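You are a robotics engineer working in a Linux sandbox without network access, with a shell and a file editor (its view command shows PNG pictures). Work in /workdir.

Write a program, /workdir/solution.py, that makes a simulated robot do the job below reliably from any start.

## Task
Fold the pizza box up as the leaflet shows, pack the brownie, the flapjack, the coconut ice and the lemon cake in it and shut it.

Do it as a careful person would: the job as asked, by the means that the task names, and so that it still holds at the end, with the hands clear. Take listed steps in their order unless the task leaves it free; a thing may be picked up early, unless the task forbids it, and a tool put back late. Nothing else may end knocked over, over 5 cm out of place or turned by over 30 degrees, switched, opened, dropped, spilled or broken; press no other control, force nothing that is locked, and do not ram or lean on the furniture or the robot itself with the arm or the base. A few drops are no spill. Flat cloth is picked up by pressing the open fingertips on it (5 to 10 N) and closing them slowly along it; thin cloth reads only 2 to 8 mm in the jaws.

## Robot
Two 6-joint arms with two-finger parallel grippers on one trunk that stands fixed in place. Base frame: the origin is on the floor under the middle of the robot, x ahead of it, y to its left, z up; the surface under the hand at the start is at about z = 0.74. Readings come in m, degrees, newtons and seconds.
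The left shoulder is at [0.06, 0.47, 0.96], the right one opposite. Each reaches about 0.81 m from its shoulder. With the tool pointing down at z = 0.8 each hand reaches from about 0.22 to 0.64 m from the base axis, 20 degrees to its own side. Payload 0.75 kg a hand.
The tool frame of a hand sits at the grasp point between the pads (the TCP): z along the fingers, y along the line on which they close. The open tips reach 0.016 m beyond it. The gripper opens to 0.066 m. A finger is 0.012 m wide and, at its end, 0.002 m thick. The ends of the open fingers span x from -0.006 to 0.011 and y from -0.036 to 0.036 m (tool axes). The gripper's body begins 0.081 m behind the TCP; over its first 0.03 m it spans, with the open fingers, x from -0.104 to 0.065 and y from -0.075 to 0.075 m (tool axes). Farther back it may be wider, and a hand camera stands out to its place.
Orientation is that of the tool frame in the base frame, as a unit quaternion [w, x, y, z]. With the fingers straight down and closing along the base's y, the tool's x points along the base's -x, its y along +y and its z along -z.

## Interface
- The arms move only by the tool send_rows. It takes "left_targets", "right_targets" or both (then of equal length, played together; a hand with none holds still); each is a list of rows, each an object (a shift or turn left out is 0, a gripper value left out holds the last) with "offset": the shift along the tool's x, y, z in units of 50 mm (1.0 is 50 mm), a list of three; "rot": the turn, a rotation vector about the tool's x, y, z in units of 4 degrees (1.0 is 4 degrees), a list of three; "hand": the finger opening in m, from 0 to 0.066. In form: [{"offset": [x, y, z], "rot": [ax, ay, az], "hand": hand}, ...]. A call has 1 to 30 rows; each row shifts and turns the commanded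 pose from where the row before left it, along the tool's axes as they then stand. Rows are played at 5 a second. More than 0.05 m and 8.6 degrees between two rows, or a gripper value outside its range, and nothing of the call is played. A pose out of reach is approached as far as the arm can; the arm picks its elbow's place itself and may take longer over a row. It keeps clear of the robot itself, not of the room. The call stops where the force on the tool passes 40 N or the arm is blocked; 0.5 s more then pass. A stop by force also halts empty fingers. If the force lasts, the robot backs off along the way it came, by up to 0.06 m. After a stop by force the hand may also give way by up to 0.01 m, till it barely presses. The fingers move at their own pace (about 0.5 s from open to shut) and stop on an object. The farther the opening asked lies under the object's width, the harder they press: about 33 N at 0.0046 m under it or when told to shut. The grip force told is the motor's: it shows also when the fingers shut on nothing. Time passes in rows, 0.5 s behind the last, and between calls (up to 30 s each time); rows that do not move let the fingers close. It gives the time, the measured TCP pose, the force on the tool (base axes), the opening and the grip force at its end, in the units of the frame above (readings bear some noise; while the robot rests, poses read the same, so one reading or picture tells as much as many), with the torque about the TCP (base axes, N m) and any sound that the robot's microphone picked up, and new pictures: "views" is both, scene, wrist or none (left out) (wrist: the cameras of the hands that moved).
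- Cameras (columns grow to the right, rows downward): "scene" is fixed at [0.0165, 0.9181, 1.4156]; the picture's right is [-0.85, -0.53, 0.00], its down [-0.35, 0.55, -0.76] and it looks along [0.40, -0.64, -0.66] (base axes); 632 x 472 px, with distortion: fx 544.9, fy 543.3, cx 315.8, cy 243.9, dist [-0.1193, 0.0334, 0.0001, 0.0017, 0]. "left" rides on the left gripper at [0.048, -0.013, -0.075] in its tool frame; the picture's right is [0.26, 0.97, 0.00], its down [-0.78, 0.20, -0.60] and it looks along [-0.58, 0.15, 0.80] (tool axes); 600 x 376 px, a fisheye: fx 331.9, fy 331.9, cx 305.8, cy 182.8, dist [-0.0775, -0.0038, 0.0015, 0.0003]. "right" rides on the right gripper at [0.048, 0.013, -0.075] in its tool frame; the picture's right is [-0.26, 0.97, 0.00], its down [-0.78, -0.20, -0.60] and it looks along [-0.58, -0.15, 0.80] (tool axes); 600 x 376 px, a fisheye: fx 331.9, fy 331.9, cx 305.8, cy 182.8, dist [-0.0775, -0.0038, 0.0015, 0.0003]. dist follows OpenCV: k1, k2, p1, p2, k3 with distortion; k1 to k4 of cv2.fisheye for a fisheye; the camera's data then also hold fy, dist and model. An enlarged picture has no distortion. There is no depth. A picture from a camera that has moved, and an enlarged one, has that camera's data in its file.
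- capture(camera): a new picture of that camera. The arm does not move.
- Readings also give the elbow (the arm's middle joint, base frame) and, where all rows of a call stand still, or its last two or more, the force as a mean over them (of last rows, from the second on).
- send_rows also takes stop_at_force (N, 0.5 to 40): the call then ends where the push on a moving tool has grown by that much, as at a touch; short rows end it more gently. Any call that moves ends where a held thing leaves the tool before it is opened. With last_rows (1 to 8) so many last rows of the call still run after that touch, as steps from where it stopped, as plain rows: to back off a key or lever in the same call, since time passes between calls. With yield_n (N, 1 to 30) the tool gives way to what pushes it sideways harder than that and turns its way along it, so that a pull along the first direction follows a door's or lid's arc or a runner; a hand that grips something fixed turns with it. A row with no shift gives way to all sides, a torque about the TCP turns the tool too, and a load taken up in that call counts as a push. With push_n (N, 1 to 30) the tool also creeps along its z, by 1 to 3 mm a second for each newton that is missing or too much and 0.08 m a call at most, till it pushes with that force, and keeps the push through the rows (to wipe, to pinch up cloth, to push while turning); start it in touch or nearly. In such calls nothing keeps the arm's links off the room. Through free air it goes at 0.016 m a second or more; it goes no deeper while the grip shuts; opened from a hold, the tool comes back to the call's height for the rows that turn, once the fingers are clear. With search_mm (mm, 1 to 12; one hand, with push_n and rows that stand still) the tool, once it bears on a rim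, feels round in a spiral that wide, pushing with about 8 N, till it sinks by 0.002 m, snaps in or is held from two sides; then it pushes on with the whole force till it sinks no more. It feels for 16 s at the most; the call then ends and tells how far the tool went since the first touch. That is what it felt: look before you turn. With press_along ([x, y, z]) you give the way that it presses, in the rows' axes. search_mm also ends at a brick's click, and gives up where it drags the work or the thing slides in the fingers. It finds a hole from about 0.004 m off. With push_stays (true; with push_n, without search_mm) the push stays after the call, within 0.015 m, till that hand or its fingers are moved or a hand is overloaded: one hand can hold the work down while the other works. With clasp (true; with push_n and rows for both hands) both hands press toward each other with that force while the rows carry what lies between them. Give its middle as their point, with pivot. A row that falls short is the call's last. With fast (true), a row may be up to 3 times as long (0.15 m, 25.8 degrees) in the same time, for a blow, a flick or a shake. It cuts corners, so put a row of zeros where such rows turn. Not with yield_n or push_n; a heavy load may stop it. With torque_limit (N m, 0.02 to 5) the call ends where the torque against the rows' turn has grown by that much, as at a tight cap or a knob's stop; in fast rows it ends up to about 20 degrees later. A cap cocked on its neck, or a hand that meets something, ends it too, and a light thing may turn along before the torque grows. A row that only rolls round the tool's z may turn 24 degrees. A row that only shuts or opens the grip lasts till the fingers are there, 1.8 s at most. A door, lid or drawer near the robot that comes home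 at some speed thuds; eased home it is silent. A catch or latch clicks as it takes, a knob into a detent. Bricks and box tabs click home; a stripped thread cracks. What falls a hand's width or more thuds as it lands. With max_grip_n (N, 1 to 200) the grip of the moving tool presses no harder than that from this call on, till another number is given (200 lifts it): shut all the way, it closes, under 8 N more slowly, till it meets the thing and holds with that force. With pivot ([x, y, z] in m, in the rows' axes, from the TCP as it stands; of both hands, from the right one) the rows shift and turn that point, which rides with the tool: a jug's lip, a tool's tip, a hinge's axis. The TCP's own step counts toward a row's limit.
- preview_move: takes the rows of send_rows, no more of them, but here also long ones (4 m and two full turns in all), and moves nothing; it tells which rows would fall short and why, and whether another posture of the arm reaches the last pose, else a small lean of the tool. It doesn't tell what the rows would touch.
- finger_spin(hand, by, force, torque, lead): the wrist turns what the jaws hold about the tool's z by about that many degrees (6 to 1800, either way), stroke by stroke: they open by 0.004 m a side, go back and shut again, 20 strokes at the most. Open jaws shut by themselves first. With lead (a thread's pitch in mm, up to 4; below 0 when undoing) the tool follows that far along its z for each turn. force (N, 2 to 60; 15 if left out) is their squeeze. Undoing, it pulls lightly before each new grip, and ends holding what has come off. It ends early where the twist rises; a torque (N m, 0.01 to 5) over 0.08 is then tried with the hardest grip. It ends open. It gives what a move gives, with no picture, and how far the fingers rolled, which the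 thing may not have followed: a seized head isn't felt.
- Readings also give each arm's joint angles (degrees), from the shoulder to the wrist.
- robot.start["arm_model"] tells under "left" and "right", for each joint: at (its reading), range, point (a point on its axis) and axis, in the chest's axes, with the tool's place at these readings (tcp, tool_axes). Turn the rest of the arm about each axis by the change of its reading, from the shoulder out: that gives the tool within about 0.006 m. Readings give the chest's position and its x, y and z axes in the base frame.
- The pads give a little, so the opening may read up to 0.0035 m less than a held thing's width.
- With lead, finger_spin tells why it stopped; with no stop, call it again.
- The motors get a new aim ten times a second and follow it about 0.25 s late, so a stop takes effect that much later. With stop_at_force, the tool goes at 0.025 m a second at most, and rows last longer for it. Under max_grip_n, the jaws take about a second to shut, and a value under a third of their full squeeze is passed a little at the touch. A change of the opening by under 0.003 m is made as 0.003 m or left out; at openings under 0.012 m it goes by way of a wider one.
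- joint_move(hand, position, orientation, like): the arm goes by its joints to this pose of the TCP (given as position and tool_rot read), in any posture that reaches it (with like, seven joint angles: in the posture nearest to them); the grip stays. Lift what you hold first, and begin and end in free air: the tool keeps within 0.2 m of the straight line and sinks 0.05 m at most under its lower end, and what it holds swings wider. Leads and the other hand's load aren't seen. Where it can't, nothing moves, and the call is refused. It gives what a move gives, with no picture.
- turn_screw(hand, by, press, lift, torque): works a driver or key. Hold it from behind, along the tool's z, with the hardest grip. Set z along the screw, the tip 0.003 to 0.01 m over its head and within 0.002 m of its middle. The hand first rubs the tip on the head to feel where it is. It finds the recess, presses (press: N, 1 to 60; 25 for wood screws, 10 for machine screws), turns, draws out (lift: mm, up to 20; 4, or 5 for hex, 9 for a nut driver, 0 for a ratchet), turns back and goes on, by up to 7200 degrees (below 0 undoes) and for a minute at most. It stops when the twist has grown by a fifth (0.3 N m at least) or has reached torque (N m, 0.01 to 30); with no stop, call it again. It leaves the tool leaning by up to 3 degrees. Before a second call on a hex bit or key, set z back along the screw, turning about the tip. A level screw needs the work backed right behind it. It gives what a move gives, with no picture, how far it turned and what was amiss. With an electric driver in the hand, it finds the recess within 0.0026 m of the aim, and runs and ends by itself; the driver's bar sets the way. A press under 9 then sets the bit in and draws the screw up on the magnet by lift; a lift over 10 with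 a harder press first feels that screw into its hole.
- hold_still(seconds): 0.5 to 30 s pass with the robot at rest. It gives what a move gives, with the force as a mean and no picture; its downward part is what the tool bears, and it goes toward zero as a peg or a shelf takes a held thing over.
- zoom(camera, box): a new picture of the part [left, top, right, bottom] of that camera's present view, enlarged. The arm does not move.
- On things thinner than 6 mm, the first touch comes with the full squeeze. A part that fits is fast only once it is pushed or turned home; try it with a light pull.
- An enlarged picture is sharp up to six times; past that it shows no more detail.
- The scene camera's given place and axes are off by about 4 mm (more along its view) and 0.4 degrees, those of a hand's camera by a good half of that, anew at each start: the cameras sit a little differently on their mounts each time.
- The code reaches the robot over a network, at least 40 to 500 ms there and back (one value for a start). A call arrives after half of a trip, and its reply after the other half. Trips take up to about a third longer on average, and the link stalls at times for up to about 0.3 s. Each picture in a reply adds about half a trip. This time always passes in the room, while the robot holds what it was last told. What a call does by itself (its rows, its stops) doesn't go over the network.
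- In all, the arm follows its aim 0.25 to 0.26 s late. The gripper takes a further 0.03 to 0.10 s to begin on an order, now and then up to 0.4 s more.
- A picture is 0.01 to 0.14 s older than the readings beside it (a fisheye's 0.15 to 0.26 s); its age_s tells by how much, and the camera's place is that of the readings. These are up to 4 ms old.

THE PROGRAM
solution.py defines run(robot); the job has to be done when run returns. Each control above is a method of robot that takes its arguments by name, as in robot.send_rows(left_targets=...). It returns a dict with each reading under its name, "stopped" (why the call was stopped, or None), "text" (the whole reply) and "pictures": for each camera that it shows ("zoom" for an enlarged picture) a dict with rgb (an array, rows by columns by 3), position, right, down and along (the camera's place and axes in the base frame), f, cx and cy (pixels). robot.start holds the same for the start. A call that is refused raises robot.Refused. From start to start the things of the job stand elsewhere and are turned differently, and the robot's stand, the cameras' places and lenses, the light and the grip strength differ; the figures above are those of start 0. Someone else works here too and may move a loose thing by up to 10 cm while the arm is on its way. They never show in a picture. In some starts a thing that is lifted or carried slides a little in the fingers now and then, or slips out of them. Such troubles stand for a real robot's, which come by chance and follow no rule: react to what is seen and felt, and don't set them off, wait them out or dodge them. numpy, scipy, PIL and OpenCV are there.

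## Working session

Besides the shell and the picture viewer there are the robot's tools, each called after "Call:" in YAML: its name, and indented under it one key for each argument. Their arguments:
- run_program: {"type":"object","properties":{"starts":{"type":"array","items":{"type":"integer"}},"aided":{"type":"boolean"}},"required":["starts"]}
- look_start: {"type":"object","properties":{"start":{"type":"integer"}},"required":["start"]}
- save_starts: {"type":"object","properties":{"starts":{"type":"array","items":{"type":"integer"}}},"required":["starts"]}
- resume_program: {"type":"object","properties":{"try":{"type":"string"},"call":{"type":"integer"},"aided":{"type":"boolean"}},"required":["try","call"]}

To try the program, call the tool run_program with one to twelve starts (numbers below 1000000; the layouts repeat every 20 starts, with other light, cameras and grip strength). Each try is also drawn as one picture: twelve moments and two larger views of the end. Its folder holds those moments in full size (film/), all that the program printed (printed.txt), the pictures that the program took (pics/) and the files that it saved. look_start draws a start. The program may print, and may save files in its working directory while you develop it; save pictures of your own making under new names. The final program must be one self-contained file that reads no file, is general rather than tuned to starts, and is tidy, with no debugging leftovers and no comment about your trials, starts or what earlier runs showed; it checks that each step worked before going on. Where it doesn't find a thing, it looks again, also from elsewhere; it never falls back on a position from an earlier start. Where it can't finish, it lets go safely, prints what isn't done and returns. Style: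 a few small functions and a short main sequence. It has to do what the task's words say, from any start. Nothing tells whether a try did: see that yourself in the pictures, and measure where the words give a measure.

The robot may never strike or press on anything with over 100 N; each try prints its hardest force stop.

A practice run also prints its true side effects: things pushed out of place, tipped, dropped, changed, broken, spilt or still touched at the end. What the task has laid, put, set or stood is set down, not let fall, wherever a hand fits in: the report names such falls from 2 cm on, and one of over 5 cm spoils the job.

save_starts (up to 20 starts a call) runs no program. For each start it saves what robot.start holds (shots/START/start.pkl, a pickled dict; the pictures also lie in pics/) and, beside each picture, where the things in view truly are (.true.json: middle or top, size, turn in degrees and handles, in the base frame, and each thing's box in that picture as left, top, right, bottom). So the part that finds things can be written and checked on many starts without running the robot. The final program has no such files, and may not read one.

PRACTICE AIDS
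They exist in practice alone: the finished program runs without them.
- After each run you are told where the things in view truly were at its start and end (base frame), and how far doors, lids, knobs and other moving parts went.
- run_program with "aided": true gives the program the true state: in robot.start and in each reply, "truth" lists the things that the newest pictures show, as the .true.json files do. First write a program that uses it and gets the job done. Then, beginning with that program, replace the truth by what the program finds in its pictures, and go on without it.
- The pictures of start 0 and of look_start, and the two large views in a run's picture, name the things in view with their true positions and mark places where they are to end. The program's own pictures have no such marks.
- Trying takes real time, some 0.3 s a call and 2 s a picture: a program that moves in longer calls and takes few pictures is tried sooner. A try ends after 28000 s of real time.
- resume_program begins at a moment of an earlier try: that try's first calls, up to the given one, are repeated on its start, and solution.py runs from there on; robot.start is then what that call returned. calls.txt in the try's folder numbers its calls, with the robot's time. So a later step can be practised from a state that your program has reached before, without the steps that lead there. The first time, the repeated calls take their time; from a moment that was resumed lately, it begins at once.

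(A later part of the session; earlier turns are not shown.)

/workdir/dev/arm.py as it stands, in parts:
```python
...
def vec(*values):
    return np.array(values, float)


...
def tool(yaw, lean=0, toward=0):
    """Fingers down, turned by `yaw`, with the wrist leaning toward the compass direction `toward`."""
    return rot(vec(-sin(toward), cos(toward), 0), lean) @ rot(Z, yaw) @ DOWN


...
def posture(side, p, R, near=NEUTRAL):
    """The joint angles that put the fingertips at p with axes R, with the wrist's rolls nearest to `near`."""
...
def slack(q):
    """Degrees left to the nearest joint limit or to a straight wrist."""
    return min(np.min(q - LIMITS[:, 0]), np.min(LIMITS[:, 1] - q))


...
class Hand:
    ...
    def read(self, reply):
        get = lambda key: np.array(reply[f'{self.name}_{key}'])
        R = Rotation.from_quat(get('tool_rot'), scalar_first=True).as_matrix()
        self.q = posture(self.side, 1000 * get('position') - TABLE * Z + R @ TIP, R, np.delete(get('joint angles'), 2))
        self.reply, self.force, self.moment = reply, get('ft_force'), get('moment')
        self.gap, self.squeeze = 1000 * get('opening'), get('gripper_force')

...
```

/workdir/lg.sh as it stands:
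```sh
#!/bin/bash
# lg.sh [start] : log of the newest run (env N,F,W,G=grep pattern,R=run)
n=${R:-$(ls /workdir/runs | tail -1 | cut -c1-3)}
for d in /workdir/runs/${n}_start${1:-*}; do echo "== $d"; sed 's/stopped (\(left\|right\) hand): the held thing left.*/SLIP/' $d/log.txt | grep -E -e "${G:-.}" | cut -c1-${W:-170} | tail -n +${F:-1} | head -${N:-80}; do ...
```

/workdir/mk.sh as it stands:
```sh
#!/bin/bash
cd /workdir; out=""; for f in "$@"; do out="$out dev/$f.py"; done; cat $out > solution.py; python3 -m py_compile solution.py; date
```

```bash
cd /workdir; cat dev/ops.py dev/lid.py dev/pack.py
```

```text
# ------------------------------------------------------------------ creasing a flap with one hand
WIDTH = {'side': 51.5, 'wing': 44.4, 'flap': 42.5, 'inner': 55.4, 'front': 58.5}


def ease(hand, way):
    q, least = NEUTRAL, 99
    for p, R, *_ in way:
        q = posture(hand.side, p, R, q)
        least = min(least, slack(q))
    return least


def fold_of(box, name):
    return box.folds[name] + (box.folds['top'] if name == 'inner' else 0)


class Straddle:
    """A hand astride a crease: one fingertip, `inside` from it, pins the card while the other works the flap."""

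    def __init__(self, hand, box, name):
        _, crease, outward, _ = PANELS['top' if name == 'inner' else name]
        self.hand, self.crease, self.out = hand, box.at(*crease, 3), box.axes() @ vec(cos(outward), sin(outward), 0)
        self.upright = tool(box.place[2] - (90 if outward % 180 == 0 else 0))
        self.width, self.rest = WIDTH[name.split()[-1]], fold_of(box, name)
        self.rolled, self.reached = name == 'front', self.rest
        self.detour = 10 * self.out * (self.rolled and self.rest < 15)
        self.inside = min(40, 62 - self.width * cos(self.rest) - 0.06 * self.rest)
        self.force, self.wanted, self.extra, self.lean, self.lag = 0 * Z, 18 * Z, Z - self.out, 0, 0
        self.twist = max((0, 1, -1), key=lambda twist: min(14, ease(hand, self.sweep(twist))))

    def sweep(self, twist):
        self.twist = twist
        return [self.at(lean, 60) for lean in range(0, 46, 5)]

    def at(self, lean, gap, opening=None, z=0):
        """The waypoint at a lean toward the card's middle. A sideways twist keeps the wrist from straightening."""
        twist, lean = self.twist * np.clip(lean - 16, 0, 18), lean + self.lag
        n = self.out * cos(lean) + Z * sin(lean)
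        anchor = self.crease - self.inside * self.out + (z + 6 * abs(sin(twist))) * Z
        return (anchor + n * gap / 2, rot(n, twist) @ rot(np.cross(self.out, Z), lean) @ self.upright,
                gap if opening is None else opening, push(self.force, -n * gap / 2))

    def step(self, press, drag, lean, gap, opening, squeeze):
        """Go to a lean, pressing down and dragging inward, with corrections for how the last step ended."""
        hand = self.hand
        slid = (self.crease - self.inside * self.out - hand.pose()[0] + hand.pose()[1][:, 1] * np.sign(hand.pose()[1][:, 1] @ self.out) * hand.gap / 2) @ self.out
        wanted = press * Z + max(0, min(drag, 0.36 * hand.force[2]) - 0.3 * max(0, slid - 4)) * self.out
        self.extra = np.clip(self.extra + (0.3, 0.3, 0.5) * (self.wanted - hand.force), (-7, -7, -8), (7, 7, 14))
        self.wanted, self.force = wanted, -wanted - self.extra
        n = hand.pose()[1][:, 1]
        self.lag = np.clip(self.lag + 0.5 * (self.lean - np.degrees(np.arctan(n[2] / (n @ self.out)))), -4, 4) * (lean > 5)
        self.lean = lean
        return hand.move(self.at(lean, gap, opening), step=8, max_grip_n=squeeze)

    def share(self):
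        """The part of the press that the pinning fingertip bears."""
        hand = self.hand
        turning = 1000 * hand.moment @ np.cross(Z, self.out) + TIP[2] * hand.force @ self.out
        return 0.5 + turning / (hand.gap * max(hand.force[2], 5))

    def land(self):
        """Set both fingertips down, the outer one as low as it will go."""
        self.lean = -3.7 if self.rest < 4 else -2
        p, *rest = self.at(self.lean, OPEN, z=self.width * sin(self.rest) + 8)
        self.hand.move(*[(p + self.detour + z * Z, *rest) for z in (55, 0) if self.detour.any()], (p, *rest))
        self.hand.settle(2.5)
        way, self.force = self.at(self.lean, OPEN), -14 * Z
        done = self.hand.move(way, self.at(self.lean, OPEN), step=15)
        while done and self.share() < 0.2 and self.lean < 0:
            done = self.step(20, 0, self.lean + 0.35, OPEN, OPEN, 6)
        return done

    def rise(self, lean):
        """The flap's angle less the hand's lean, while the flap's edge stays where it met the finger."""
        return np.degrees(np.arcsin(min(0.75, sin(self.rest) + self.inside / self.width * sin(lean))))

    def span(self, lean):
        return self.inside * cos(lean) + self.width * cos(self.rise(lean))

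    def least(self, angle, lean):
        """The fingers' gap at which the flap stands at `angle`."""
        if angle - lean < 86:
            return self.inside * cos(lean) + self.width * cos(angle + 4 - lean)
        return self.inside * sin(angle) / sin(angle - lean)

    def angle(self):
        """How far the flap is folded, going by the fingers' gap."""
        angles = np.arange(self.lean, 175.0)
        return np.interp(-self.hand.gap, [-self.least(angle, self.lean) for angle in angles], angles)

    def pinched(self, angle):
        """Lean over with the flap's edge between the fingers; tells whether the edge stayed with them."""
        hand, firm = self.hand, np.interp(self.rest + 5 * self.rolled, (3, 4, 9), (1, 0.5, 0))
        for lean in (self.lean + 0.7, 0, 2, 6, 10, 14, 19, 25, 31) if firm > 0.7 else (2, 8, 15, 22, 29, 36, 41, 45):
            hold = firm * np.interp(lean, (-3, 0, 2, 6, 19, 31), (0.1, 0.35, 0.75, 1, 1, 0.8))
            squeeze = 7.5 - lean / 10 + 11 * hold
            gap, least = hand.gap + self.span(lean) - self.span(self.lean), self.least(angle, lean) if lean > 9 else 0
            done = self.step(22 + 8.5 * firm, max(min(4, lean / 4), 12 * hold), lean,
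                             max(least, gap - 0.5), max(least - 1, gap - 3 - squeeze / 4), squeeze)
            if not done or self.rise(lean) < 22 and hand.gap < gap - 2.5 - squeeze / 8 and lean > 2:
                return False
            self.reached = lean + self.rise(lean) + 2 if self.rise(lean) < 22 else self.angle()
            if self.reached > angle - 4:
                break
        return firm < 0.7

    def fold(self, angle):
        """Pinch the flap's edge, lean the hand and close it, till the flap is at `angle` or goes no farther."""
        hand = self.hand
        if not (self.land() and self.step(20, 0, self.lean, 62, 60, 6) and hand.grip(54, 6) and self.pinched(angle)):
            return
        least = self.least(angle, 45)
        while self.reached < angle - 4 and self.rise(45) > 22:
            gap = hand.gap
            if not self.step(24, 4, 45, max(least, gap - 5), max(least - 2, gap - 7), 5 if gap > 0.75 * self.inside else 14):
                return
            self.reached = self.angle()
            if hand.gap > gap - 1:
                return

    def leave(self):
        """Let the flap spring back while the card is still pinned, then lift off."""
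        hand = self.hand
        self.force, self.lag = -14 * Z, 0
        hand.move(self.at(self.lean, hand.gap, hand.opening), self.at(self.lean, hand.gap, hand.opening))
        hand.move(self.at(self.lean, hand.gap + 3), self.at(self.lean / 2, OPEN), self.at(1, OPEN), step=12, max_grip_n=200)
        self.force = 0 * Z
        p, *rest = self.at(1, OPEN, z=4)
        hand.move((p, *rest), (p - 8 * self.rolled * self.out + 10 * Z, *rest), (p - 8 * self.rolled * self.out + 100 * Z, *rest))


def crease(hand, box, name, enough, angle, dwell=0, place=None):
    for _ in range(8):
        if place is not None and np.any(abs(box.place - place) > (25, 35, 14)):
            hover(hand, box)
            carry(hand, box, 'far side', place)
        hand.travel(*Straddle(hand, box, name).at(0, OPEN, z=120)[:3])
        locate(box, hand)
        straddle = Straddle(hand, box, name)
        if straddle.rest >= enough:
            return
        straddle.fold(angle)
        log('  reached', round(straddle.reached), 'true', round(fold_of(true_box(), name)))
        if dwell and straddle.reached > angle - 25:
            hand.robot.hold_still(seconds=dwell)
        straddle.leave()
    raise Trouble(name + ' would not fold')


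# ------------------------------------------------------------------ taking a standing panel by its faces
def point_on(box, name, u, v):
    """Where the point (u, v) of the flat blank now is, on the named panel."""
    R, t = (part[NAMES.index(name)] for part in box.frames())
    return R @ vec(u, v, 1.5) + t


def take(hand, way):
    """Grip a standing panel at the first waypoint of whichever of two opposite yaws suits the arm."""
    way = max(([(p, R @ rot(Z, flip), None, load) for p, R, load in way] for flip in (0, 180)), key=lambda way: min(25, ease(hand, way)))
    p, R = way[0][:2]
    hand.travel(p + 50 * Z, R, 34)
    hand.go(p, R)
    hand.grip(0, 28)
    return way


def let_go(hand):
    p, R = hand.goal()
    hand.move((p, R, None, FREE))
    hand.grip(20, 200)
    hand.go(p + 50 * Z, R)


def carry(hand, box, name, place):
    """Slide the box to a new place by a standing side."""
    u = 115 * np.sign(PANELS[name][1][0])
    boxes = [Box(box.place + t * (place - box.place), box.folds) for t in (0, 0.5, 1)]
    way = take(hand, [(point_on(b, name, u, 0), tool(b.place[2] - 90), FREE) for b in boxes])
    hand.move(*way, step=20)
    let_go(hand)
    box.place = np.array(place, float)


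def best_flip(hand, way):
    """No turn or a half turn of the hand about its fingers, whichever suits the arm along the waypoints."""
    return max((rot(Z, flip) for flip in (0, 180)), key=lambda F: min(25, ease(hand, [(p, R @ F) for p, R, *_ in way])))


def turn_ear(hand, box, name, angle, dwell=0):
    """Pin the card with one fingertip where the ear is to go and draw the ear up to it with the other."""
    su, sv = np.sign(PANELS[name][1])
    rest, along = box.folds[name], lambda fold: box.axes() @ vec(-su * sin(fold), sv * cos(fold), 0)
    anchor, flip = box.at(86.5 * su, 88.3 * sv, 3) + (40 if rest < 20 else 44 if rest < 52 else 48) * along(angle), np.eye(3)

    def at(fold, gap, force=0 * Z, z=0):
        out = along(fold + 0.18 * (angle - fold) - 90)
        n = out * cos(4) + Z * sin(4)
        return (anchor + n * gap / 2 + z * Z, rot(np.cross(out, Z), 4) @ tool(atan(out[1], out[0]) - 90) @ flip, gap,
                push(force, -n * gap / 2))

    flip, force = best_flip(hand, [at(rest, OPEN), at((rest + angle) / 2, 30), at(angle, 0)]), -11 * Z
    hand.travel(*at(rest, OPEN, z=110)[:3])
    hand.move(at(rest, OPEN, z=62), at(rest, OPEN, z=6), at(rest, OPEN), at(rest, OPEN, force))
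    back = 0.58 * (angle - 12)
    for fold, squeeze in zip([*np.linspace(rest, angle, 6)[1:], (2 * angle + back) / 3, (angle + 2 * back) / 3, back], [8] * 5 + [200] * 3):
        force = force + (0.3, 0.3, 0.6) * (hand.force - 16 * Z)
        hand.move(at(fold, min(OPEN, 66 * sin(angle - fold)), force), step=8, max_grip_n=squeeze)
        if dwell and fold == angle:
            hand.robot.hold_still(seconds=dwell)
    hand.move(at(back, OPEN, z=2), at(back, OPEN, z=70))


def roll_over(hand, box):
    """With the front wall half up, push the inner wall down over the ears and pinch the two walls together."""
    R = tool(box.place[2], 11, box.place[2])
    at = lambda inner, z, gap, press=0: (box.at(30, inner - gap / 2, z), R, gap, push(-press * Z))
    _, v, z = (point_on(box, 'inner', 0, -189) - box.at(0, 0)) @ box.axes()
    hand.travel(*at(v - 2, 108, 52)[:3], height=108)
    hand.move(at(v - 2, z + 8, 52), at(v + 8, z - 6, 50), at(-74, 60, 48, 4), step=12)
    hand.move(at(-60, 54, 44, 10), at(-52, 53, 44, 14), step=6)
    for _ in range(4):
        hand.move(at(-56, 58, 42, 2), at(-58, 58, 40, 2), step=4)
        hand.move(at(-62, 44, 36, 5), at(-68, 36, 28, 10), step=5, max_grip_n=14)
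        if hand.pose()[0][2] < 44:
            break
    hand.move(at(-76, 26, 19, 10), at(-82, 20, 11, 6), step=5, max_grip_n=14)
    hand.grip(0, 20)
    hand.move((at(-83, 19, 10)[0], R, None, push(-6 * Z)))
    hand.grip(0, 8)


def press_top(hand, box):
    R = tool(box.place[2] + 90, 22, box.place[2] + 175)
    hand.travel(box.at(-58, -84, 130) + 60 * (R @ -Z), R, 0)
    hand.go(box.at(-58, -84, 66), R)
    hand.settle(1.5)
    for press in (8, 16, 22, 28, 32):
        hand.go(box.at(-58, -84, 56), R, load=push(-press * Z))
        snap(hand.robot, 'right'); log({k: KNOWN[k] for k in ('front', 'top', 'inner', 'near side', 'far side', 'near front ear')})
    hand.go(box.at(-58, -84, 66), R)
    hand.go(box.at(-58, -84, 130) + 60 * (R @ -Z), R)


def hover(hand, box, u=0, v=0):
    hand.travel(box.at(u, v, 130), tool(box.place[2] - 90), OPEN)
    locate(box, hand)


# ------------------------------------------------------------------ the lid
def swung(box, angle, flap=None):
    """The box with its lid swung up and over by `angle`: first the back wall stands up, then the lid comes down."""
    return Box(box.place, {**box.folds, 'back': min(angle, 90), 'lid': max(angle - 90, 0), 'flap': flap or box.folds['flap']})


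def outside(box, name, v):
    """The point on the outer face of a panel that lies at (0, v) on the flat blank."""
    R, t = (part[NAMES.index(name)] for part in box.frames())
    return R @ vec(0, v, 0) + t


def astride(box, tip, lean, gap, which, opening=None, force=0 * Z):
    """The waypoint that has the finger toward the lid (which = 1) or the front (-1) at `tip`, leaning toward the lid."""
    R = tool(box.place[2], lean, box.place[2] + 90)
    return tip - which * R[:, 1] * gap / 2, R, gap if opening is None else opening, push(force)


def pin(hand, box, u, v, z, newtons=16):
    """Hold the box down with the shut fingertips, their broad way across the box."""
    R = tool(box.place[2], 28, box.place[2] - 90)
    hand.travel(box.at(u, v, z + 45), R, 0)
    hand.go(box.at(u, v, z + 8), R)
    hand.settle(2)
    hand.move((box.at(u, v, z + 1), R, None, FREE), (box.at(u, v, z + 1), R, None, push(-newtons * Z)))


def unpin(hand):
    p, R = hand.goal()
    hand.move((p, R, None, FREE), (p + 15 * Z, R, None, FREE), (p - 90 * R[:, 2], R, None, FREE))


def sweep_ear(hand, box, name, angle):
    """Sweep an ear round with one finger, toward the other finger, which backs the side wall from outside."""
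    su, sv = np.sign(PANELS[name][1])
    folds = (-25, 0, 25, 50, 75, 100, 125, 150, 175)
    inward, along = (-24, -8, 10, 27, 38, 39, 30, 17, 4), (42, 44, 43, 36, 23, 5, -13, -27, -35)

    def at(fold, z=36):
        inner, outer = 86.5 - np.interp(fold, folds, inward), np.interp(fold, (-25, 0, 110, 150), (113, 108, 108, 91))
        v = 88.3 + np.interp(fold, folds, along)
        return box.at(su * (inner + outer) / 2, sv * v, z), tool(box.place[2] + 90), min(OPEN, outer - inner), FREE

    start = box.folds[name] - 25
    hand.travel(*at(start, 80)[:3])
    hand.move(at(start))
    hand.move(*[at(fold) for fold in np.linspace(start, angle, 12)], step=8, max_grip_n=8)
    hand.robot.hold_still(seconds=3)
    hand.move(*[at(fold) for fold in np.linspace(angle, 80, 6)], at(80, 80), step=14, max_grip_n=200)


def raise_lid(hand, box):
    def at(angle, depth=26):
        lean = max(-36, 90 - box.folds['flap'] - angle)
        return astride(box, point_on(swung(box, angle, min(box.folds['flap'], 126 - angle)), 'flap', 0, 316 + depth), lean, 0, 0)[:2]
    hand.travel(*at(0, 110), 34)
    hand.go(*at(0))
    hand.grip(0, 20)
    for angle in (*range(10, 101, 10), 106):
        hand.move((*at(angle), None, push(3 * box.axes() @ vec(0, cos(angle), sin(angle)))), step=25)
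    snap(hand.robot)
    hand.robot.hold_still(seconds=10)
    hand.move(*[(*at(angle), None, FREE) for angle in (95, 80, 65, 52)], step=25)
    hand.grip(40, 200)
    hand.go(*at(52, 90))
    snap(hand.robot)


def push_lid(hand, box, start, end):
    def at(angle):
        b, reach = swung(box, angle), np.interp(angle, (148, 159), (146, 45))
        return astride(box, outside(b, 'lid', 143 + reach), np.interp(angle, (130, 159), (35, 28)), OPEN, -1)
    if start < 90:
        p, R, *_ = at(start)
        hand.travel(p + box.axes() @ vec(0, 75, 0), R, OPEN, height=260)
    for angle in np.linspace(start, end, 1 + int((end - start) / (16 if start < 90 else 5))):
        hand.move(at(angle), step=14)


def tuck(hand, box):
    def at(angle, gap, reach=136, z=0):
        return astride(box, outside(swung(box, angle), 'lid', 143 + reach) + z * Z, -25, gap, 1)
    hand.travel(*at(158, OPEN, z=40)[:3], height=150)
    hand.move(at(158, OPEN, z=8))
    hand.settle(1.5)
    hand.move(at(161, OPEN), step=6)
    snap(hand.robot, 'right')
    for gap in (58, 50, 44):
        hand.move(at(162, gap), step=3, max_grip_n=15)
    snap(hand.robot, 'right')
    for angle in (164, 166, 169):
        hand.move(at(angle, 44), step=3)
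    snap(hand.robot, 'right')
    hand.move(at(169, 46, 160), step=6, max_grip_n=200)
    for angle in (173, 177, 180, 182):
        hand.move(at(angle, 50, 160), step=4)
    snap(hand.robot, 'right')
    hand.robot.hold_still(seconds=5)
    hand.move(at(180, 50, 160, 10), at(180, 50, 160, 100))


# ------------------------------------------------------------------ the cakes
def move_cake(hand, cake, slot, yaw, lean):
    """Take the cake at (x, y, z, yaw) by two faces and set it down at `slot`, with the hand at `yaw` there."""
    hold = lambda yaw: tool(yaw, lean, yaw + 180)
    R = max((hold(cake[3] + turn) for turn in (0, 90, 180, 270)), key=lambda R: ease(hand, [(cake[:3], R), (cake[:3] + 70 * Z, R)]) + 20 * (R[:, 0] @ hold(yaw)[:, 0]))
    hand.travel(cake[:3] + 32 * Z, R, OPEN, height=90)
    hand.settle(2)
    hand.go(cake[:3], R, step=12)
    hand.settle(2)
    hand.grip(40, 4)
    hand.robot.hold_still(seconds=0.6)
    hand.travel(slot + 26 * Z, hold(yaw), height=78)
    hand.settle(2)
    hand.go(slot + 1 * Z, step=8)
    hand.grip(56, 200)
    hand.go(slot + 70 * Z)
```

```bash
cd /workdir; cat dev/dbg.py dev/e_loc.py dev/e1.py dev/e_run.py
```

```text
import pickle, time, os, re, copy
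np.set_printoptions(suppress=True, linewidth=200, precision=1)
LOG = open('log.txt', 'w')
START = int(re.findall(r'start(\d+)', os.getcwd())[0])
TRUE = {'left side': 'near side', 'right side': 'far side', 'left front ear': 'near front ear', 'right front ear': 'far front ear', 'left back ear': 'near back ear',
        'right back ear': 'far back ear', 'front wall': 'front', 'wall top': 'top', 'inner wall': 'inner', 'back wall': 'back', 'lid': 'lid', 'left lid wing': 'near wing',
        'right lid wing': 'far wing', 'lid flap': 'flap'}
SHORT = {'near side': 'NS', 'far side': 'FS', 'near front ear': 'nf', 'far front ear': 'ff', 'near back ear': 'nb', 'far back ear': 'fb', 'front': 'F', 'top': 'T', 'inner': 'I',
         'back': 'B', 'lid': 'lid', 'near wing': 'nw', 'far wing': 'fw', 'flap': 'fl', 'floor': ''}
KNOWN, SHOWN, LAST, CALLS, VERBOSE = {}, {}, {}, [0], [True]
def log(*a): print(*a, file=LOG, flush=True)
def truth(reply):
    T = {t['name'].replace('pizza box ', ''): t for t in reply.get('truth', [])}
    LAST.update(T)
    KNOWN.update({TRUE[k]: t['now'] for k, t in T.items() if k in TRUE})
    return T
def true_box():
    b = LAST['pizza box']
    return Box([b['centre'][0] * 1000, b['centre'][1] * 1000, b['yaw']], {**dict.fromkeys(NAMES, 0.0), **KNOWN})
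def angles(reply):
    T = truth(reply); s = ''
    for k, v in KNOWN.items():
        if abs(v - SHOWN.get(k, 0)) > 1.5: s += f' {SHORT[k]}={v:.0f}'; SHOWN[k] = v
    if 'pizza box' in T:
        b = T['pizza box']; t = f' [{b["centre"][0]*1000:.0f},{b["centre"][1]*1000:.0f},{b["yaw"]:.0f}' + (f' tilt{b["tilt"]}]' if b['tilt'] else ']')
        if t != SHOWN.get('box'): s += t; SHOWN['box'] = t
    return s
def ints(v): return ','.join(f'{x:.0f}' for x in v)
def trace(h):
    (p, R), (g, G) = h.pose(), h.goal(); r = h.reply
    words = [l[:200] for l in r['text'].split('\n') if any(w in l for w in ('sound', 'heard', 'short', 'reach', 'click', 'thud', 'clear of'))]
    a = angles(r)
    if VERBOSE[0] or words or r['stopped']:
        log(f'{h.name[0]}#{CALLS[0]} @{ints(g)} e{ints(p - g)} F{ints(h.force)} M{ints(100 * np.array(r[h.name + "_moment"])[:2])} a{ints(10 * rotvec(R @ G.T)[:2])} g{h.gap:.1f}/{h.squeeze:.0f}{a}', (r['stopped'] or '')[:100], *words)
class Counted:
    def __init__(s, robot): s.robot, s.start, s.Refused = robot, robot.start, robot.Refused
    def __getattr__(s, k):
        f = getattr(s.robot, k)
        def call(**o):
            CALLS[0] += 1
            r = f(**o); truth(r)
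            if r.get('stopped'): log('  STOP', r['stopped'][:90], [ints(r[k]) for k in ('left_ft_force', 'right_ft_force')])
            if 'out of reach' in r.get('text', ''): log('  REACH', [l[:260] for l in r['text'].split('\n') if 'reach' in l])
            return r
        return call
_play = Hand.play
def play(self, steps, **o):
    ok = _play(self, steps, **o); trace(self); return ok
Hand.play = play
_look = Hand.look
def look(self):
    was, VERBOSE[0] = VERBOSE[0], False
    v = _look(self); VERBOSE[0] = was
    pickle.dump(dict(picture=v.picture, name=self.name, q=v.q, eye=v.eye, axes=v.axes, mount=self.mount, offsets=self.offsets, mount_error=self.mount_error, t=self.reply['t'], gap=self.gap,
                     truth=dict(LAST), known=dict(KNOWN)), open(f'view{CALLS[0]:04d}.pkl', 'wb'))
    return v
Hand.look = look
def snap(robot, cam='scene'): robot.capture(camera=cam)
def save(name, hands, **things):
    """Checkpoint for resume_program."""
    state = dict(hands=[{k: v for k, v in vars(h).items() if k not in ('robot', 'reply')} for h in hands], known=KNOWN, last=LAST, calls=CALLS[0],
                 things={k: (type(v).__name__, {a: b for a, b in vars(v).items()}) if hasattr(v, '__dict__') else (None, v) for k, v in things.items()})
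    pickle.dump(state, open(f'ck_{name}.pkl', 'wb')); log('CKPT', name, CALLS[0])
def load(robot, file):
    state = pickle.load(open(file, 'rb')); hands = []
    for d in state['hands']:
        h = Hand.__new__(Hand); vars(h).update(d); h.robot, h.reply = robot, robot.start; hands.append(h)
    KNOWN.update(state['known']); LAST.update(state['last']); CALLS[0] = state['calls']; things = {}
    for k, (cls, v) in state['things'].items():
        if cls: things[k] = globals()[cls].__new__(globals()[cls]); vars(things[k]).update(v)
        else: things[k] = v
    return hands, things
def resumed(robot):
    """The checkpoint that this run resumes from, if any."""
    if robot.start['t'] > 0:
        import glob
        tag = open('/workdir/dev/resume.txt').read().split()
        return load(robot, glob.glob(f'/workdir/runs/{tag[0]}_start{START}/ck_{tag[1]}.pkl')[0])
def calibrated(robot):
    """Both hands and the box, from the cache if this start has been surveyed before."""
    left, right = Hand(robot, 'left'), Hand(robot, 'right')
    file = f'/workdir/cache/cal{START}.pkl'
    VERBOSE[0] = False
    park(right)
    if os.path.exists(file):
        place, left.offsets, left.mount_error, right.offsets, right.mount_error = pickle.load(open(file, 'rb')); box = Box(place)
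    else:
        box = calibrate(left, right)
        pickle.dump((box.place, left.offsets, left.mount_error, right.offsets, right.mount_error), open(file, 'wb'))
    VERBOSE[0] = True
    return left, right, box
def locate(box, hand):
    view = hand.look()
    box.folds.update(KNOWN)
    seen, nudge, cov, support = view.fit(box, (8, 3), (0.5, 0.15), {})
    t = true_box().place
    box.place = seen.place if support > 40 and abs(seen.place - t).max() < 5 else t
    log('  seen', seen.place - t, 'n', support, t, {SHORT[k]: round(v) for k, v in KNOWN.items() if abs(v) > 1})
def st_far(L, R, box):
    crease(L, box, 'far side', 75, 139, 15)
def st_near(L, R, box):
    carry(L, box, 'far side', vec(385, 200, 0))
    crease(L, box, 'near side', 75, 139, 15)
def st_inner(L, R, box):
    crease(L, box, 'inner', 80, 170, 10, vec(360, 250, 0))
def st_ears(L, R, box):
    hover(L, box)
    carry(L, box, 'far side', vec(370, 220, 0))
    for _ in range(3):
        for name in ('near front ear', 'far front ear', 'far back ear', 'near back ear'):
            if box.folds[name] < 64:
                log('--', name)
                turn_ear(L, box, name, min(136, box.folds[name] + 82), 10)
                hover(L, box)
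def st_front(L, R, box):
    crease(L, box, 'front', 44, 94, 15, vec(360, 220, 0))
def st_move(L, R, box):
    carry(L, box, 'near side', vec(358, 190, 0))
    carry(L, box, 'far side', vec(350, 150, 0))
    hover(L, box, 0, 0)
def st_roll(L, R, box):
    roll_over(L, box)
    box.place = true_box().place
    press_top(R, box)
    snap(L.robot)
    L.grip(30, 200)
    L.go(box.at(30, -88, 120))
    hover(L, box, 0, -60)
def st_wings(L, R, box):
    crease(L, box, 'far wing', 80, 160, 0, vec(360, 130, 0))
    crease(L, box, 'near wing', 80, 160, 0, vec(400, 130, 0))
def st_flap(L, R, box):
    crease(L, box, 'flap', 52, 110, 0)
def st_back(L, R, box):
    park(R)
    carry(L, box, 'near side', vec(355, 165, 0))
    hover(L, box, 0, 150)
def st_bears(L, R, box):
    pin(R, box, -86.5, -50, 53)
    sweep_ear(L, box, 'near back ear', 175)
    sweep_ear(L, box, 'far back ear', 175)
    unpin(R)
    hover(L, box, 0, 150)
def st_pack(L, R, box):
    park(R)
    carry(L, box, 'near side', vec(340, 105, 0))
    hover(L, box, 0, 150)
    park(L)
    snap(L.robot)
    for name, (u, v) in zip(('brownie', 'flapjack', 'coconut ice', 'lemon cake'), ((31, 28), (-31, 28), (31, -28), (-31, -28))):
        c = LAST[name]
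        move_cake(R, vec(1000 * c['centre'][0], 1000 * c['centre'][1], 19, c['yaw']), box.at(u, v, 14), box.place[2] + 90, 24)
        snap(R.robot, 'right'); log(name, LAST[name]['centre'], LAST[name]['yaw'], box.at(u, v, 14))
    park(R)
    hover(L, box, 0, 100)
    carry(L, box, 'near side', vec(355, 165, 0))
    hover(L, box, 0, 150)
def st_lift(L, R, box):
    pin(R, box, -86.5, -50, 53)
    raise_lid(L, box)
    push_lid(L, box, 20, 108)
    unpin(R)
    push_lid(L, box, 108, 159)
    snap(L.robot)
def st_tuck(L, R, box):
    tuck(R, box)
    L.go(L.goal()[0] + vec(0, 40, 80))
    park(R)
    hover(L, box, 0, 60)
    L.robot.hold_still(seconds=20)
    hover(L, box, 0, 60)
STAGES = 'far near ears inner front roll'.split()
def run(robot):
    robot = Counted(robot)
    state, todo = resumed(robot), STAGES
    if state:
        (left, right), box = state[0], state[1]['box']
        tag = open('/workdir/dev/resume.txt').read().split()
        todo = tag[2:] or STAGES[STAGES.index(tag[1]) + 1:]
    else:
        left, right, box = calibrated(robot)
    for name in todo:
        log('---', name)
        try:
            globals()['st_' + name](left, right, box)
        except Trouble as e:
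            log('TROUBLE', e); return
        save(name, (left, right), box=box)
```

```bash
cd /workdir; cat tmp/lib.py; cat show.py; cat > tmp/t1.py <<'E'
exec(open('/workdir/tmp/lib.py').read())
for lean in (0,15,24,30,35):
  for z in (14,40,78):
    out=[]
    for x in (280,320,360,400,450):
        y=-100
        while slack(posture(-1,vec(x,y+5,z),tool(90,lean,-90)))>3: y+=5
        y2=-100
        while slack(posture(-1,vec(x,y2+5,z),tool(65,lean,-115)))>3: y2+=5
        out.append((y,y2))
    print(lean,z,out)
E
python3 tmp/t1.py; ./lg.sh 38 | tail -30
```

```text
import sys,glob,pickle,os
for f in ('arm','see','cal'): exec(open(f'/workdir/dev/{f}.py').read())
np.set_printoptions(suppress=True, linewidth=200, precision=2)
#!/usr/bin/env python3
"""show.py RUNGLOB [pattern] [from] [count]: contact sheet of a run's pictures -> tmp/a.png"""
import sys;sys.path.insert(0,'/workdir/tmp')
from viz import *
import re,os
d=sorted(glob.glob('/workdir/runs/'+sys.argv[1]+'*'))[-1] if sys.argv[1]!='last' else max(glob.glob('/workdir/runs/*'),key=lambda x:(os.path.basename(x)[:3],os.path.getmtime(x)))
pat=sys.argv[2] if len(sys.argv)>2 else '.';a=int(sys.argv[3]) if len(sys.argv)>3 else 0;n=int(sys.argv[4]) if len(sys.argv)>4 else 9
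fs=[f for f in sorted(glob.glob(d+'/pics/*.png'))+sorted(glob.glob(d+'/*.png')) if re.search(pat,os.path.basename(f)) and not os.path.basename(f).startswith(('000','film'))]
print(d,len(fs));fs=fs[a:][:n];ims=[]
for f in fs:
    im=cv2.imread(f);cv2.putText(im,os.path.basename(f)[:-4],(5,22),0,.7,(0,255,0),2);ims.append(im)
k=len(ims);sheet(ims,3 if k<=9 and k!=4 else 4,size=(500,374) if k<=9 and k!=4 else (400,300))
0 14 [(75, 75), (55, 55), (35, 35), (10, 5), (-30, -30)]
0 40 [(80, 80), (60, 60), (40, 40), (15, 15), (-25, -25)]
0 78 [(80, 80), (60, 60), (40, 40), (15, 15), (-25, -25)]
15 14 [(125, 130), (110, 115), (90, 95), (60, 70), (20, 35)]
15 40 [(135, 135), (115, 120), (95, 100), (70, 80), (30, 45)]
15 78 [(135, 140), (120, 125), (95, 105), (70, 80), (30, 45)]
24 14 [(155, -100), (140, 145), (115, 130), (90, 105), (50, 70)]
24 40 [(165, 170), (145, 155), (125, 135), (100, 115), (60, 80)]
24 78 [(170, 175), (150, 160), (130, 140), (105, 120), (65, 85)]
30 14 [(175, -100), (155, -100), (135, -100), (105, 125), (65, 95)]
30 40 [(180, -100), (165, -100), (140, 155), (115, 135), (75, 100)]
30 78 [(185, 195), (170, 180), (150, 160), (125, 140), (85, 110)]
35 14 [(185, -100), (170, -100), (145, -100), (120, 140), (80, 110)]
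35 40 [(195, -100), (175, -100), (155, -100), (130, 150), (90, 120)]
35 78 [(200, -100), (185, -100), (165, 180), (140, 160), (100, 125)]
== /workdir/runs/049_start38
--- pack
r#858 @270,-400,200 e-1,2,-3 F1,-0,0 M3,-4 a2,-2 g66.0/0 F=90 nf=90 T=78 I=101 NS=89 ff=90 FS=89 nb=98 fb=98 fw=84 nw=83 fl=55 [356,161,0] 
l#859 @270,162,110 e-2,1,0 F-2,2,0 M2,-1 a-3,-0 g33.8/0 
l#860 @270,162,80 e-2,1,2 F0,-1,1 M-1,-1 a-2,1 g33.8/0 
l#861 @270,162,30 e-2,0,-1 F0,-1,0 M2,-3 a-1,3 g33.8/0 
l#862 @270,162,30 e-2,2,-3 F2,-0,2 M33,-13 a5,2 g1.9/33 
l#863 @253,105,30 e-2,1,-2 F-2,3,2 M7,-11 a3,2 g1.8/33 [339,104,1] 
l#864 @253,105,30 e-2,1,-2 F-1,3,1 M5,-10 a5,2 g1.8/33 
l#865 @253,105,30 e-2,0,-3 F-1,1,0 M-3,1 a5,1 g19.8/0 
l#866 @253,105,80 e-2,-1,-1 F-0,1,-1 M2,-2 a-0,2 g19.8/0 
l#867 @340,255,130 e-1,1,2 F3,-2,-0 M-3,6 a-2,1 g65.9/0 
  seen [ 0.7  0.4 -0.4] n 123 [339. 104.   1.] {'F': 90, 'nf': 90, 'T': 78, 'I': 101, 'NS': 89, 'ff': 90, 'FS': 89, 'nb': 98, 'fb': 98, 'fw': 84, 'nw': 83, 'fl': 55}
l#870 @270,400,200 e1,-1,0 F2,-0,0 M-1,-6 a-2,-3 g65.9/0 
r#872 @499,-299,90 e-4,0,0 F-3,-1,1 M-1,6 a-1,1 g66.0/0 
r#873 @499,-299,51 e-3,-0,-2 F1,1,1 M-1,6 a-0,-1 g66.0/0 
r#874 @499,-299,51 e-4,0,-4 F-2,-1,1 M0,0 a-1,3 g66.0/0 
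r#875 @499,-299,51 e-1,-1,-2 F-1,0,-1 M5,-6 a1,1 g66.0/0 
r#876 @499,-299,51 e-0,-1,-1 F-0,0,-1 M-2,2 a-0,1 g66.0/0 
r#877 @499,-299,19 e0,-0,-2 F1,0,1 M3,10 a1,2 g66.0/0 
r#878 @499,-299,19 e-1,-1,-4 F-1,-1,3 M-1,-8 a-1,6 g42.7/4 
TROUBLE the right arm cannot reach far enough
```

```bash
cd /workdir; sed -i "s/carry(L, box, 'near side', vec(340, 105, 0))/carry(L, box, 'near side', vec(322, 72, 0))/" dev/e1.py; echo "048 bears pack lift tuck" > dev/resume.txt; ./mk.sh arm see cal ops lid pack dbg e_loc e1 e_run
```

```text
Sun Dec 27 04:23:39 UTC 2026
```

Call:
resume_program:
  try: "048_start38"
  call: 857
  aided: true

```text
start 38: the program ran to its end; ended at 1348 s after 155 calls; force stops 0; side effects: pz box roll is still touched; pz box lid is still touched; pz box right side is still touched; picture: runs/050_start38/film.png
truly, at the start (base frame, m): pizza box middle [0.392, 0.191, 0.741], turned 3.0 degrees; brownie middle [0.499, -0.299, 0.759], turned -117.0 degrees; pizza box inside top [0.392, 0.192, 0.743], turned 3.0 degrees; flapjack middle [0.537, -0.222, 0.759], turned -115.0 degrees; coconut ice middle [0.409, -0.255, 0.759], turned -113.0 degrees; lemon cake middle [0.448, -0.178, 0.759], turned -116.0 degrees; pizza box front wall middle [0.397, 0.074, 0.741], turned to -0.0 degrees (shut 90.0, open 0.0); pizza box left front ear middle [0.285, 0.068, 0.741], turned to -0.0 degrees (shut 90.0, open 0.0); pizza box wall top middle [0.398, 0.045, 0.741], turned to -0.0 degrees (shut 90.0, open 0.0); pizza box inner wall middle [0.399, 0.016, 0.741], turned to 0.0 degrees (shut 90.0, open 0.0); pizza box left side middle [0.28, 0.186, 0.741], turned to 0.0 degrees (shut 90.0, open 0.0); pizza box right front ear middle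 [0.509, 0.078, 0.741], turned to -0.0 degrees (shut 90.0, open 0.0); pizza box right side middle [0.504, 0.196, 0.741], turned to 0.0 degrees (shut 90.0, open 0.0); pizza box back wall middle [0.386, 0.308, 0.741], turned to -0.0 degrees (shut 90.0, open 0.0); pizza box left back ear middle [0.275, 0.302, 0.741], turned to 0.0 degrees (shut 90.0, open 0.0); square cake slab middle [0.473, -0.238, 0.744], turned -116.0 degrees
truly, at the end (base frame, m): pizza box middle [0.258, 0.118, 0.764], turned -34.0 degrees; brownie middle [0.364, 0.1, 0.751], turned -121.0 degrees; pizza box inside top [0.258, 0.119, 0.765], turned -34.0 degrees; flapjack middle [0.277, 0.009, 0.75], turned -55.0 degrees; coconut ice middle [0.359, 0.041, 0.751], turned -179.0 degrees; lemon cake middle [0.308, -0.029, 0.751], turned -55.0 degrees; pizza box left back ear middle [0.236, 0.221, 0.775], turned to 96.9 degrees (shut 90.0, open 0.0); pizza box left side middle [0.181, 0.16, 0.739], turned to 88.7 degrees (shut 90.0, open 0.0); pizza box left lid wing middle [0.216, 0.335, 0.823], turned to -8.8 degrees (shut 90.0, open 0.0); pizza box lid middle [0.287, 0.283, 0.874], turned to 56.4 degrees (shut 90.0, open 0.0); pizza box back wall middle [0.305, 0.221, 0.794], turned to 4.4 degrees (shut 90.0, open 0.0); pizza box right back ear middle [0.319, 0.165, 0.836], turned to 97.7 degrees (shut 90.0, open 0.0); pizza box inner wall middle [0.208, 0.044, 0.765], turned to 100.9 degrees (shut 90.0, open 0.0); pizza box wall top middle [0.193, 0.042, 0.784], turned to 78.2 degrees (shut 90.0, open 0.0); pizza box front wall middle [0.206, 0.038, 0.762], turned to 89.6 degrees (shut 90.0, open 0.0); pizza box lid flap middle [0.246, 0.316, 0.959], turned to 55.4 degrees (shut 90.0, open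 0.0)
truly, parts that move: pizza box front wall turns from 90 (shut) to 0 (open) degrees: -0 at the start, -0 to 90.5 on the way, 89.6 at the end; pizza box left front ear turns from 90 (shut) to 0 (open) degrees: -0 at the start, -0 to 89.6 on the way, 89.6 at the end; pizza box wall top turns from 90 (shut) to 0 (open) degrees: -0 at the start, -0 to 79.1 on the way, 78.2 at the end; pizza box inner wall turns from 90 (shut) to 0 (open) degrees: 0 at the start, 0 to 100.9 on the way, 100.9 at the end; pizza box left side turns from 90 (shut) to 0 (open) degrees: 0 at the start, 0 to 89.7 on the way, 88.7 at the end; pizza box right front ear turns from 90 (shut) to 0 (open) degrees: -0 at the start, -0 to 89.7 on the way, 89.6 at the end; pizza box right side turns from 90 (shut) to 0 (open) degrees: 0 at the start, 0 to 88.7 on the way, 88.7 at the end; pizza box back wall turns from 90 (shut) to 0 (open) degrees: -0 at the start, -0 to 10.9 on the way, 4.4 at the end
```

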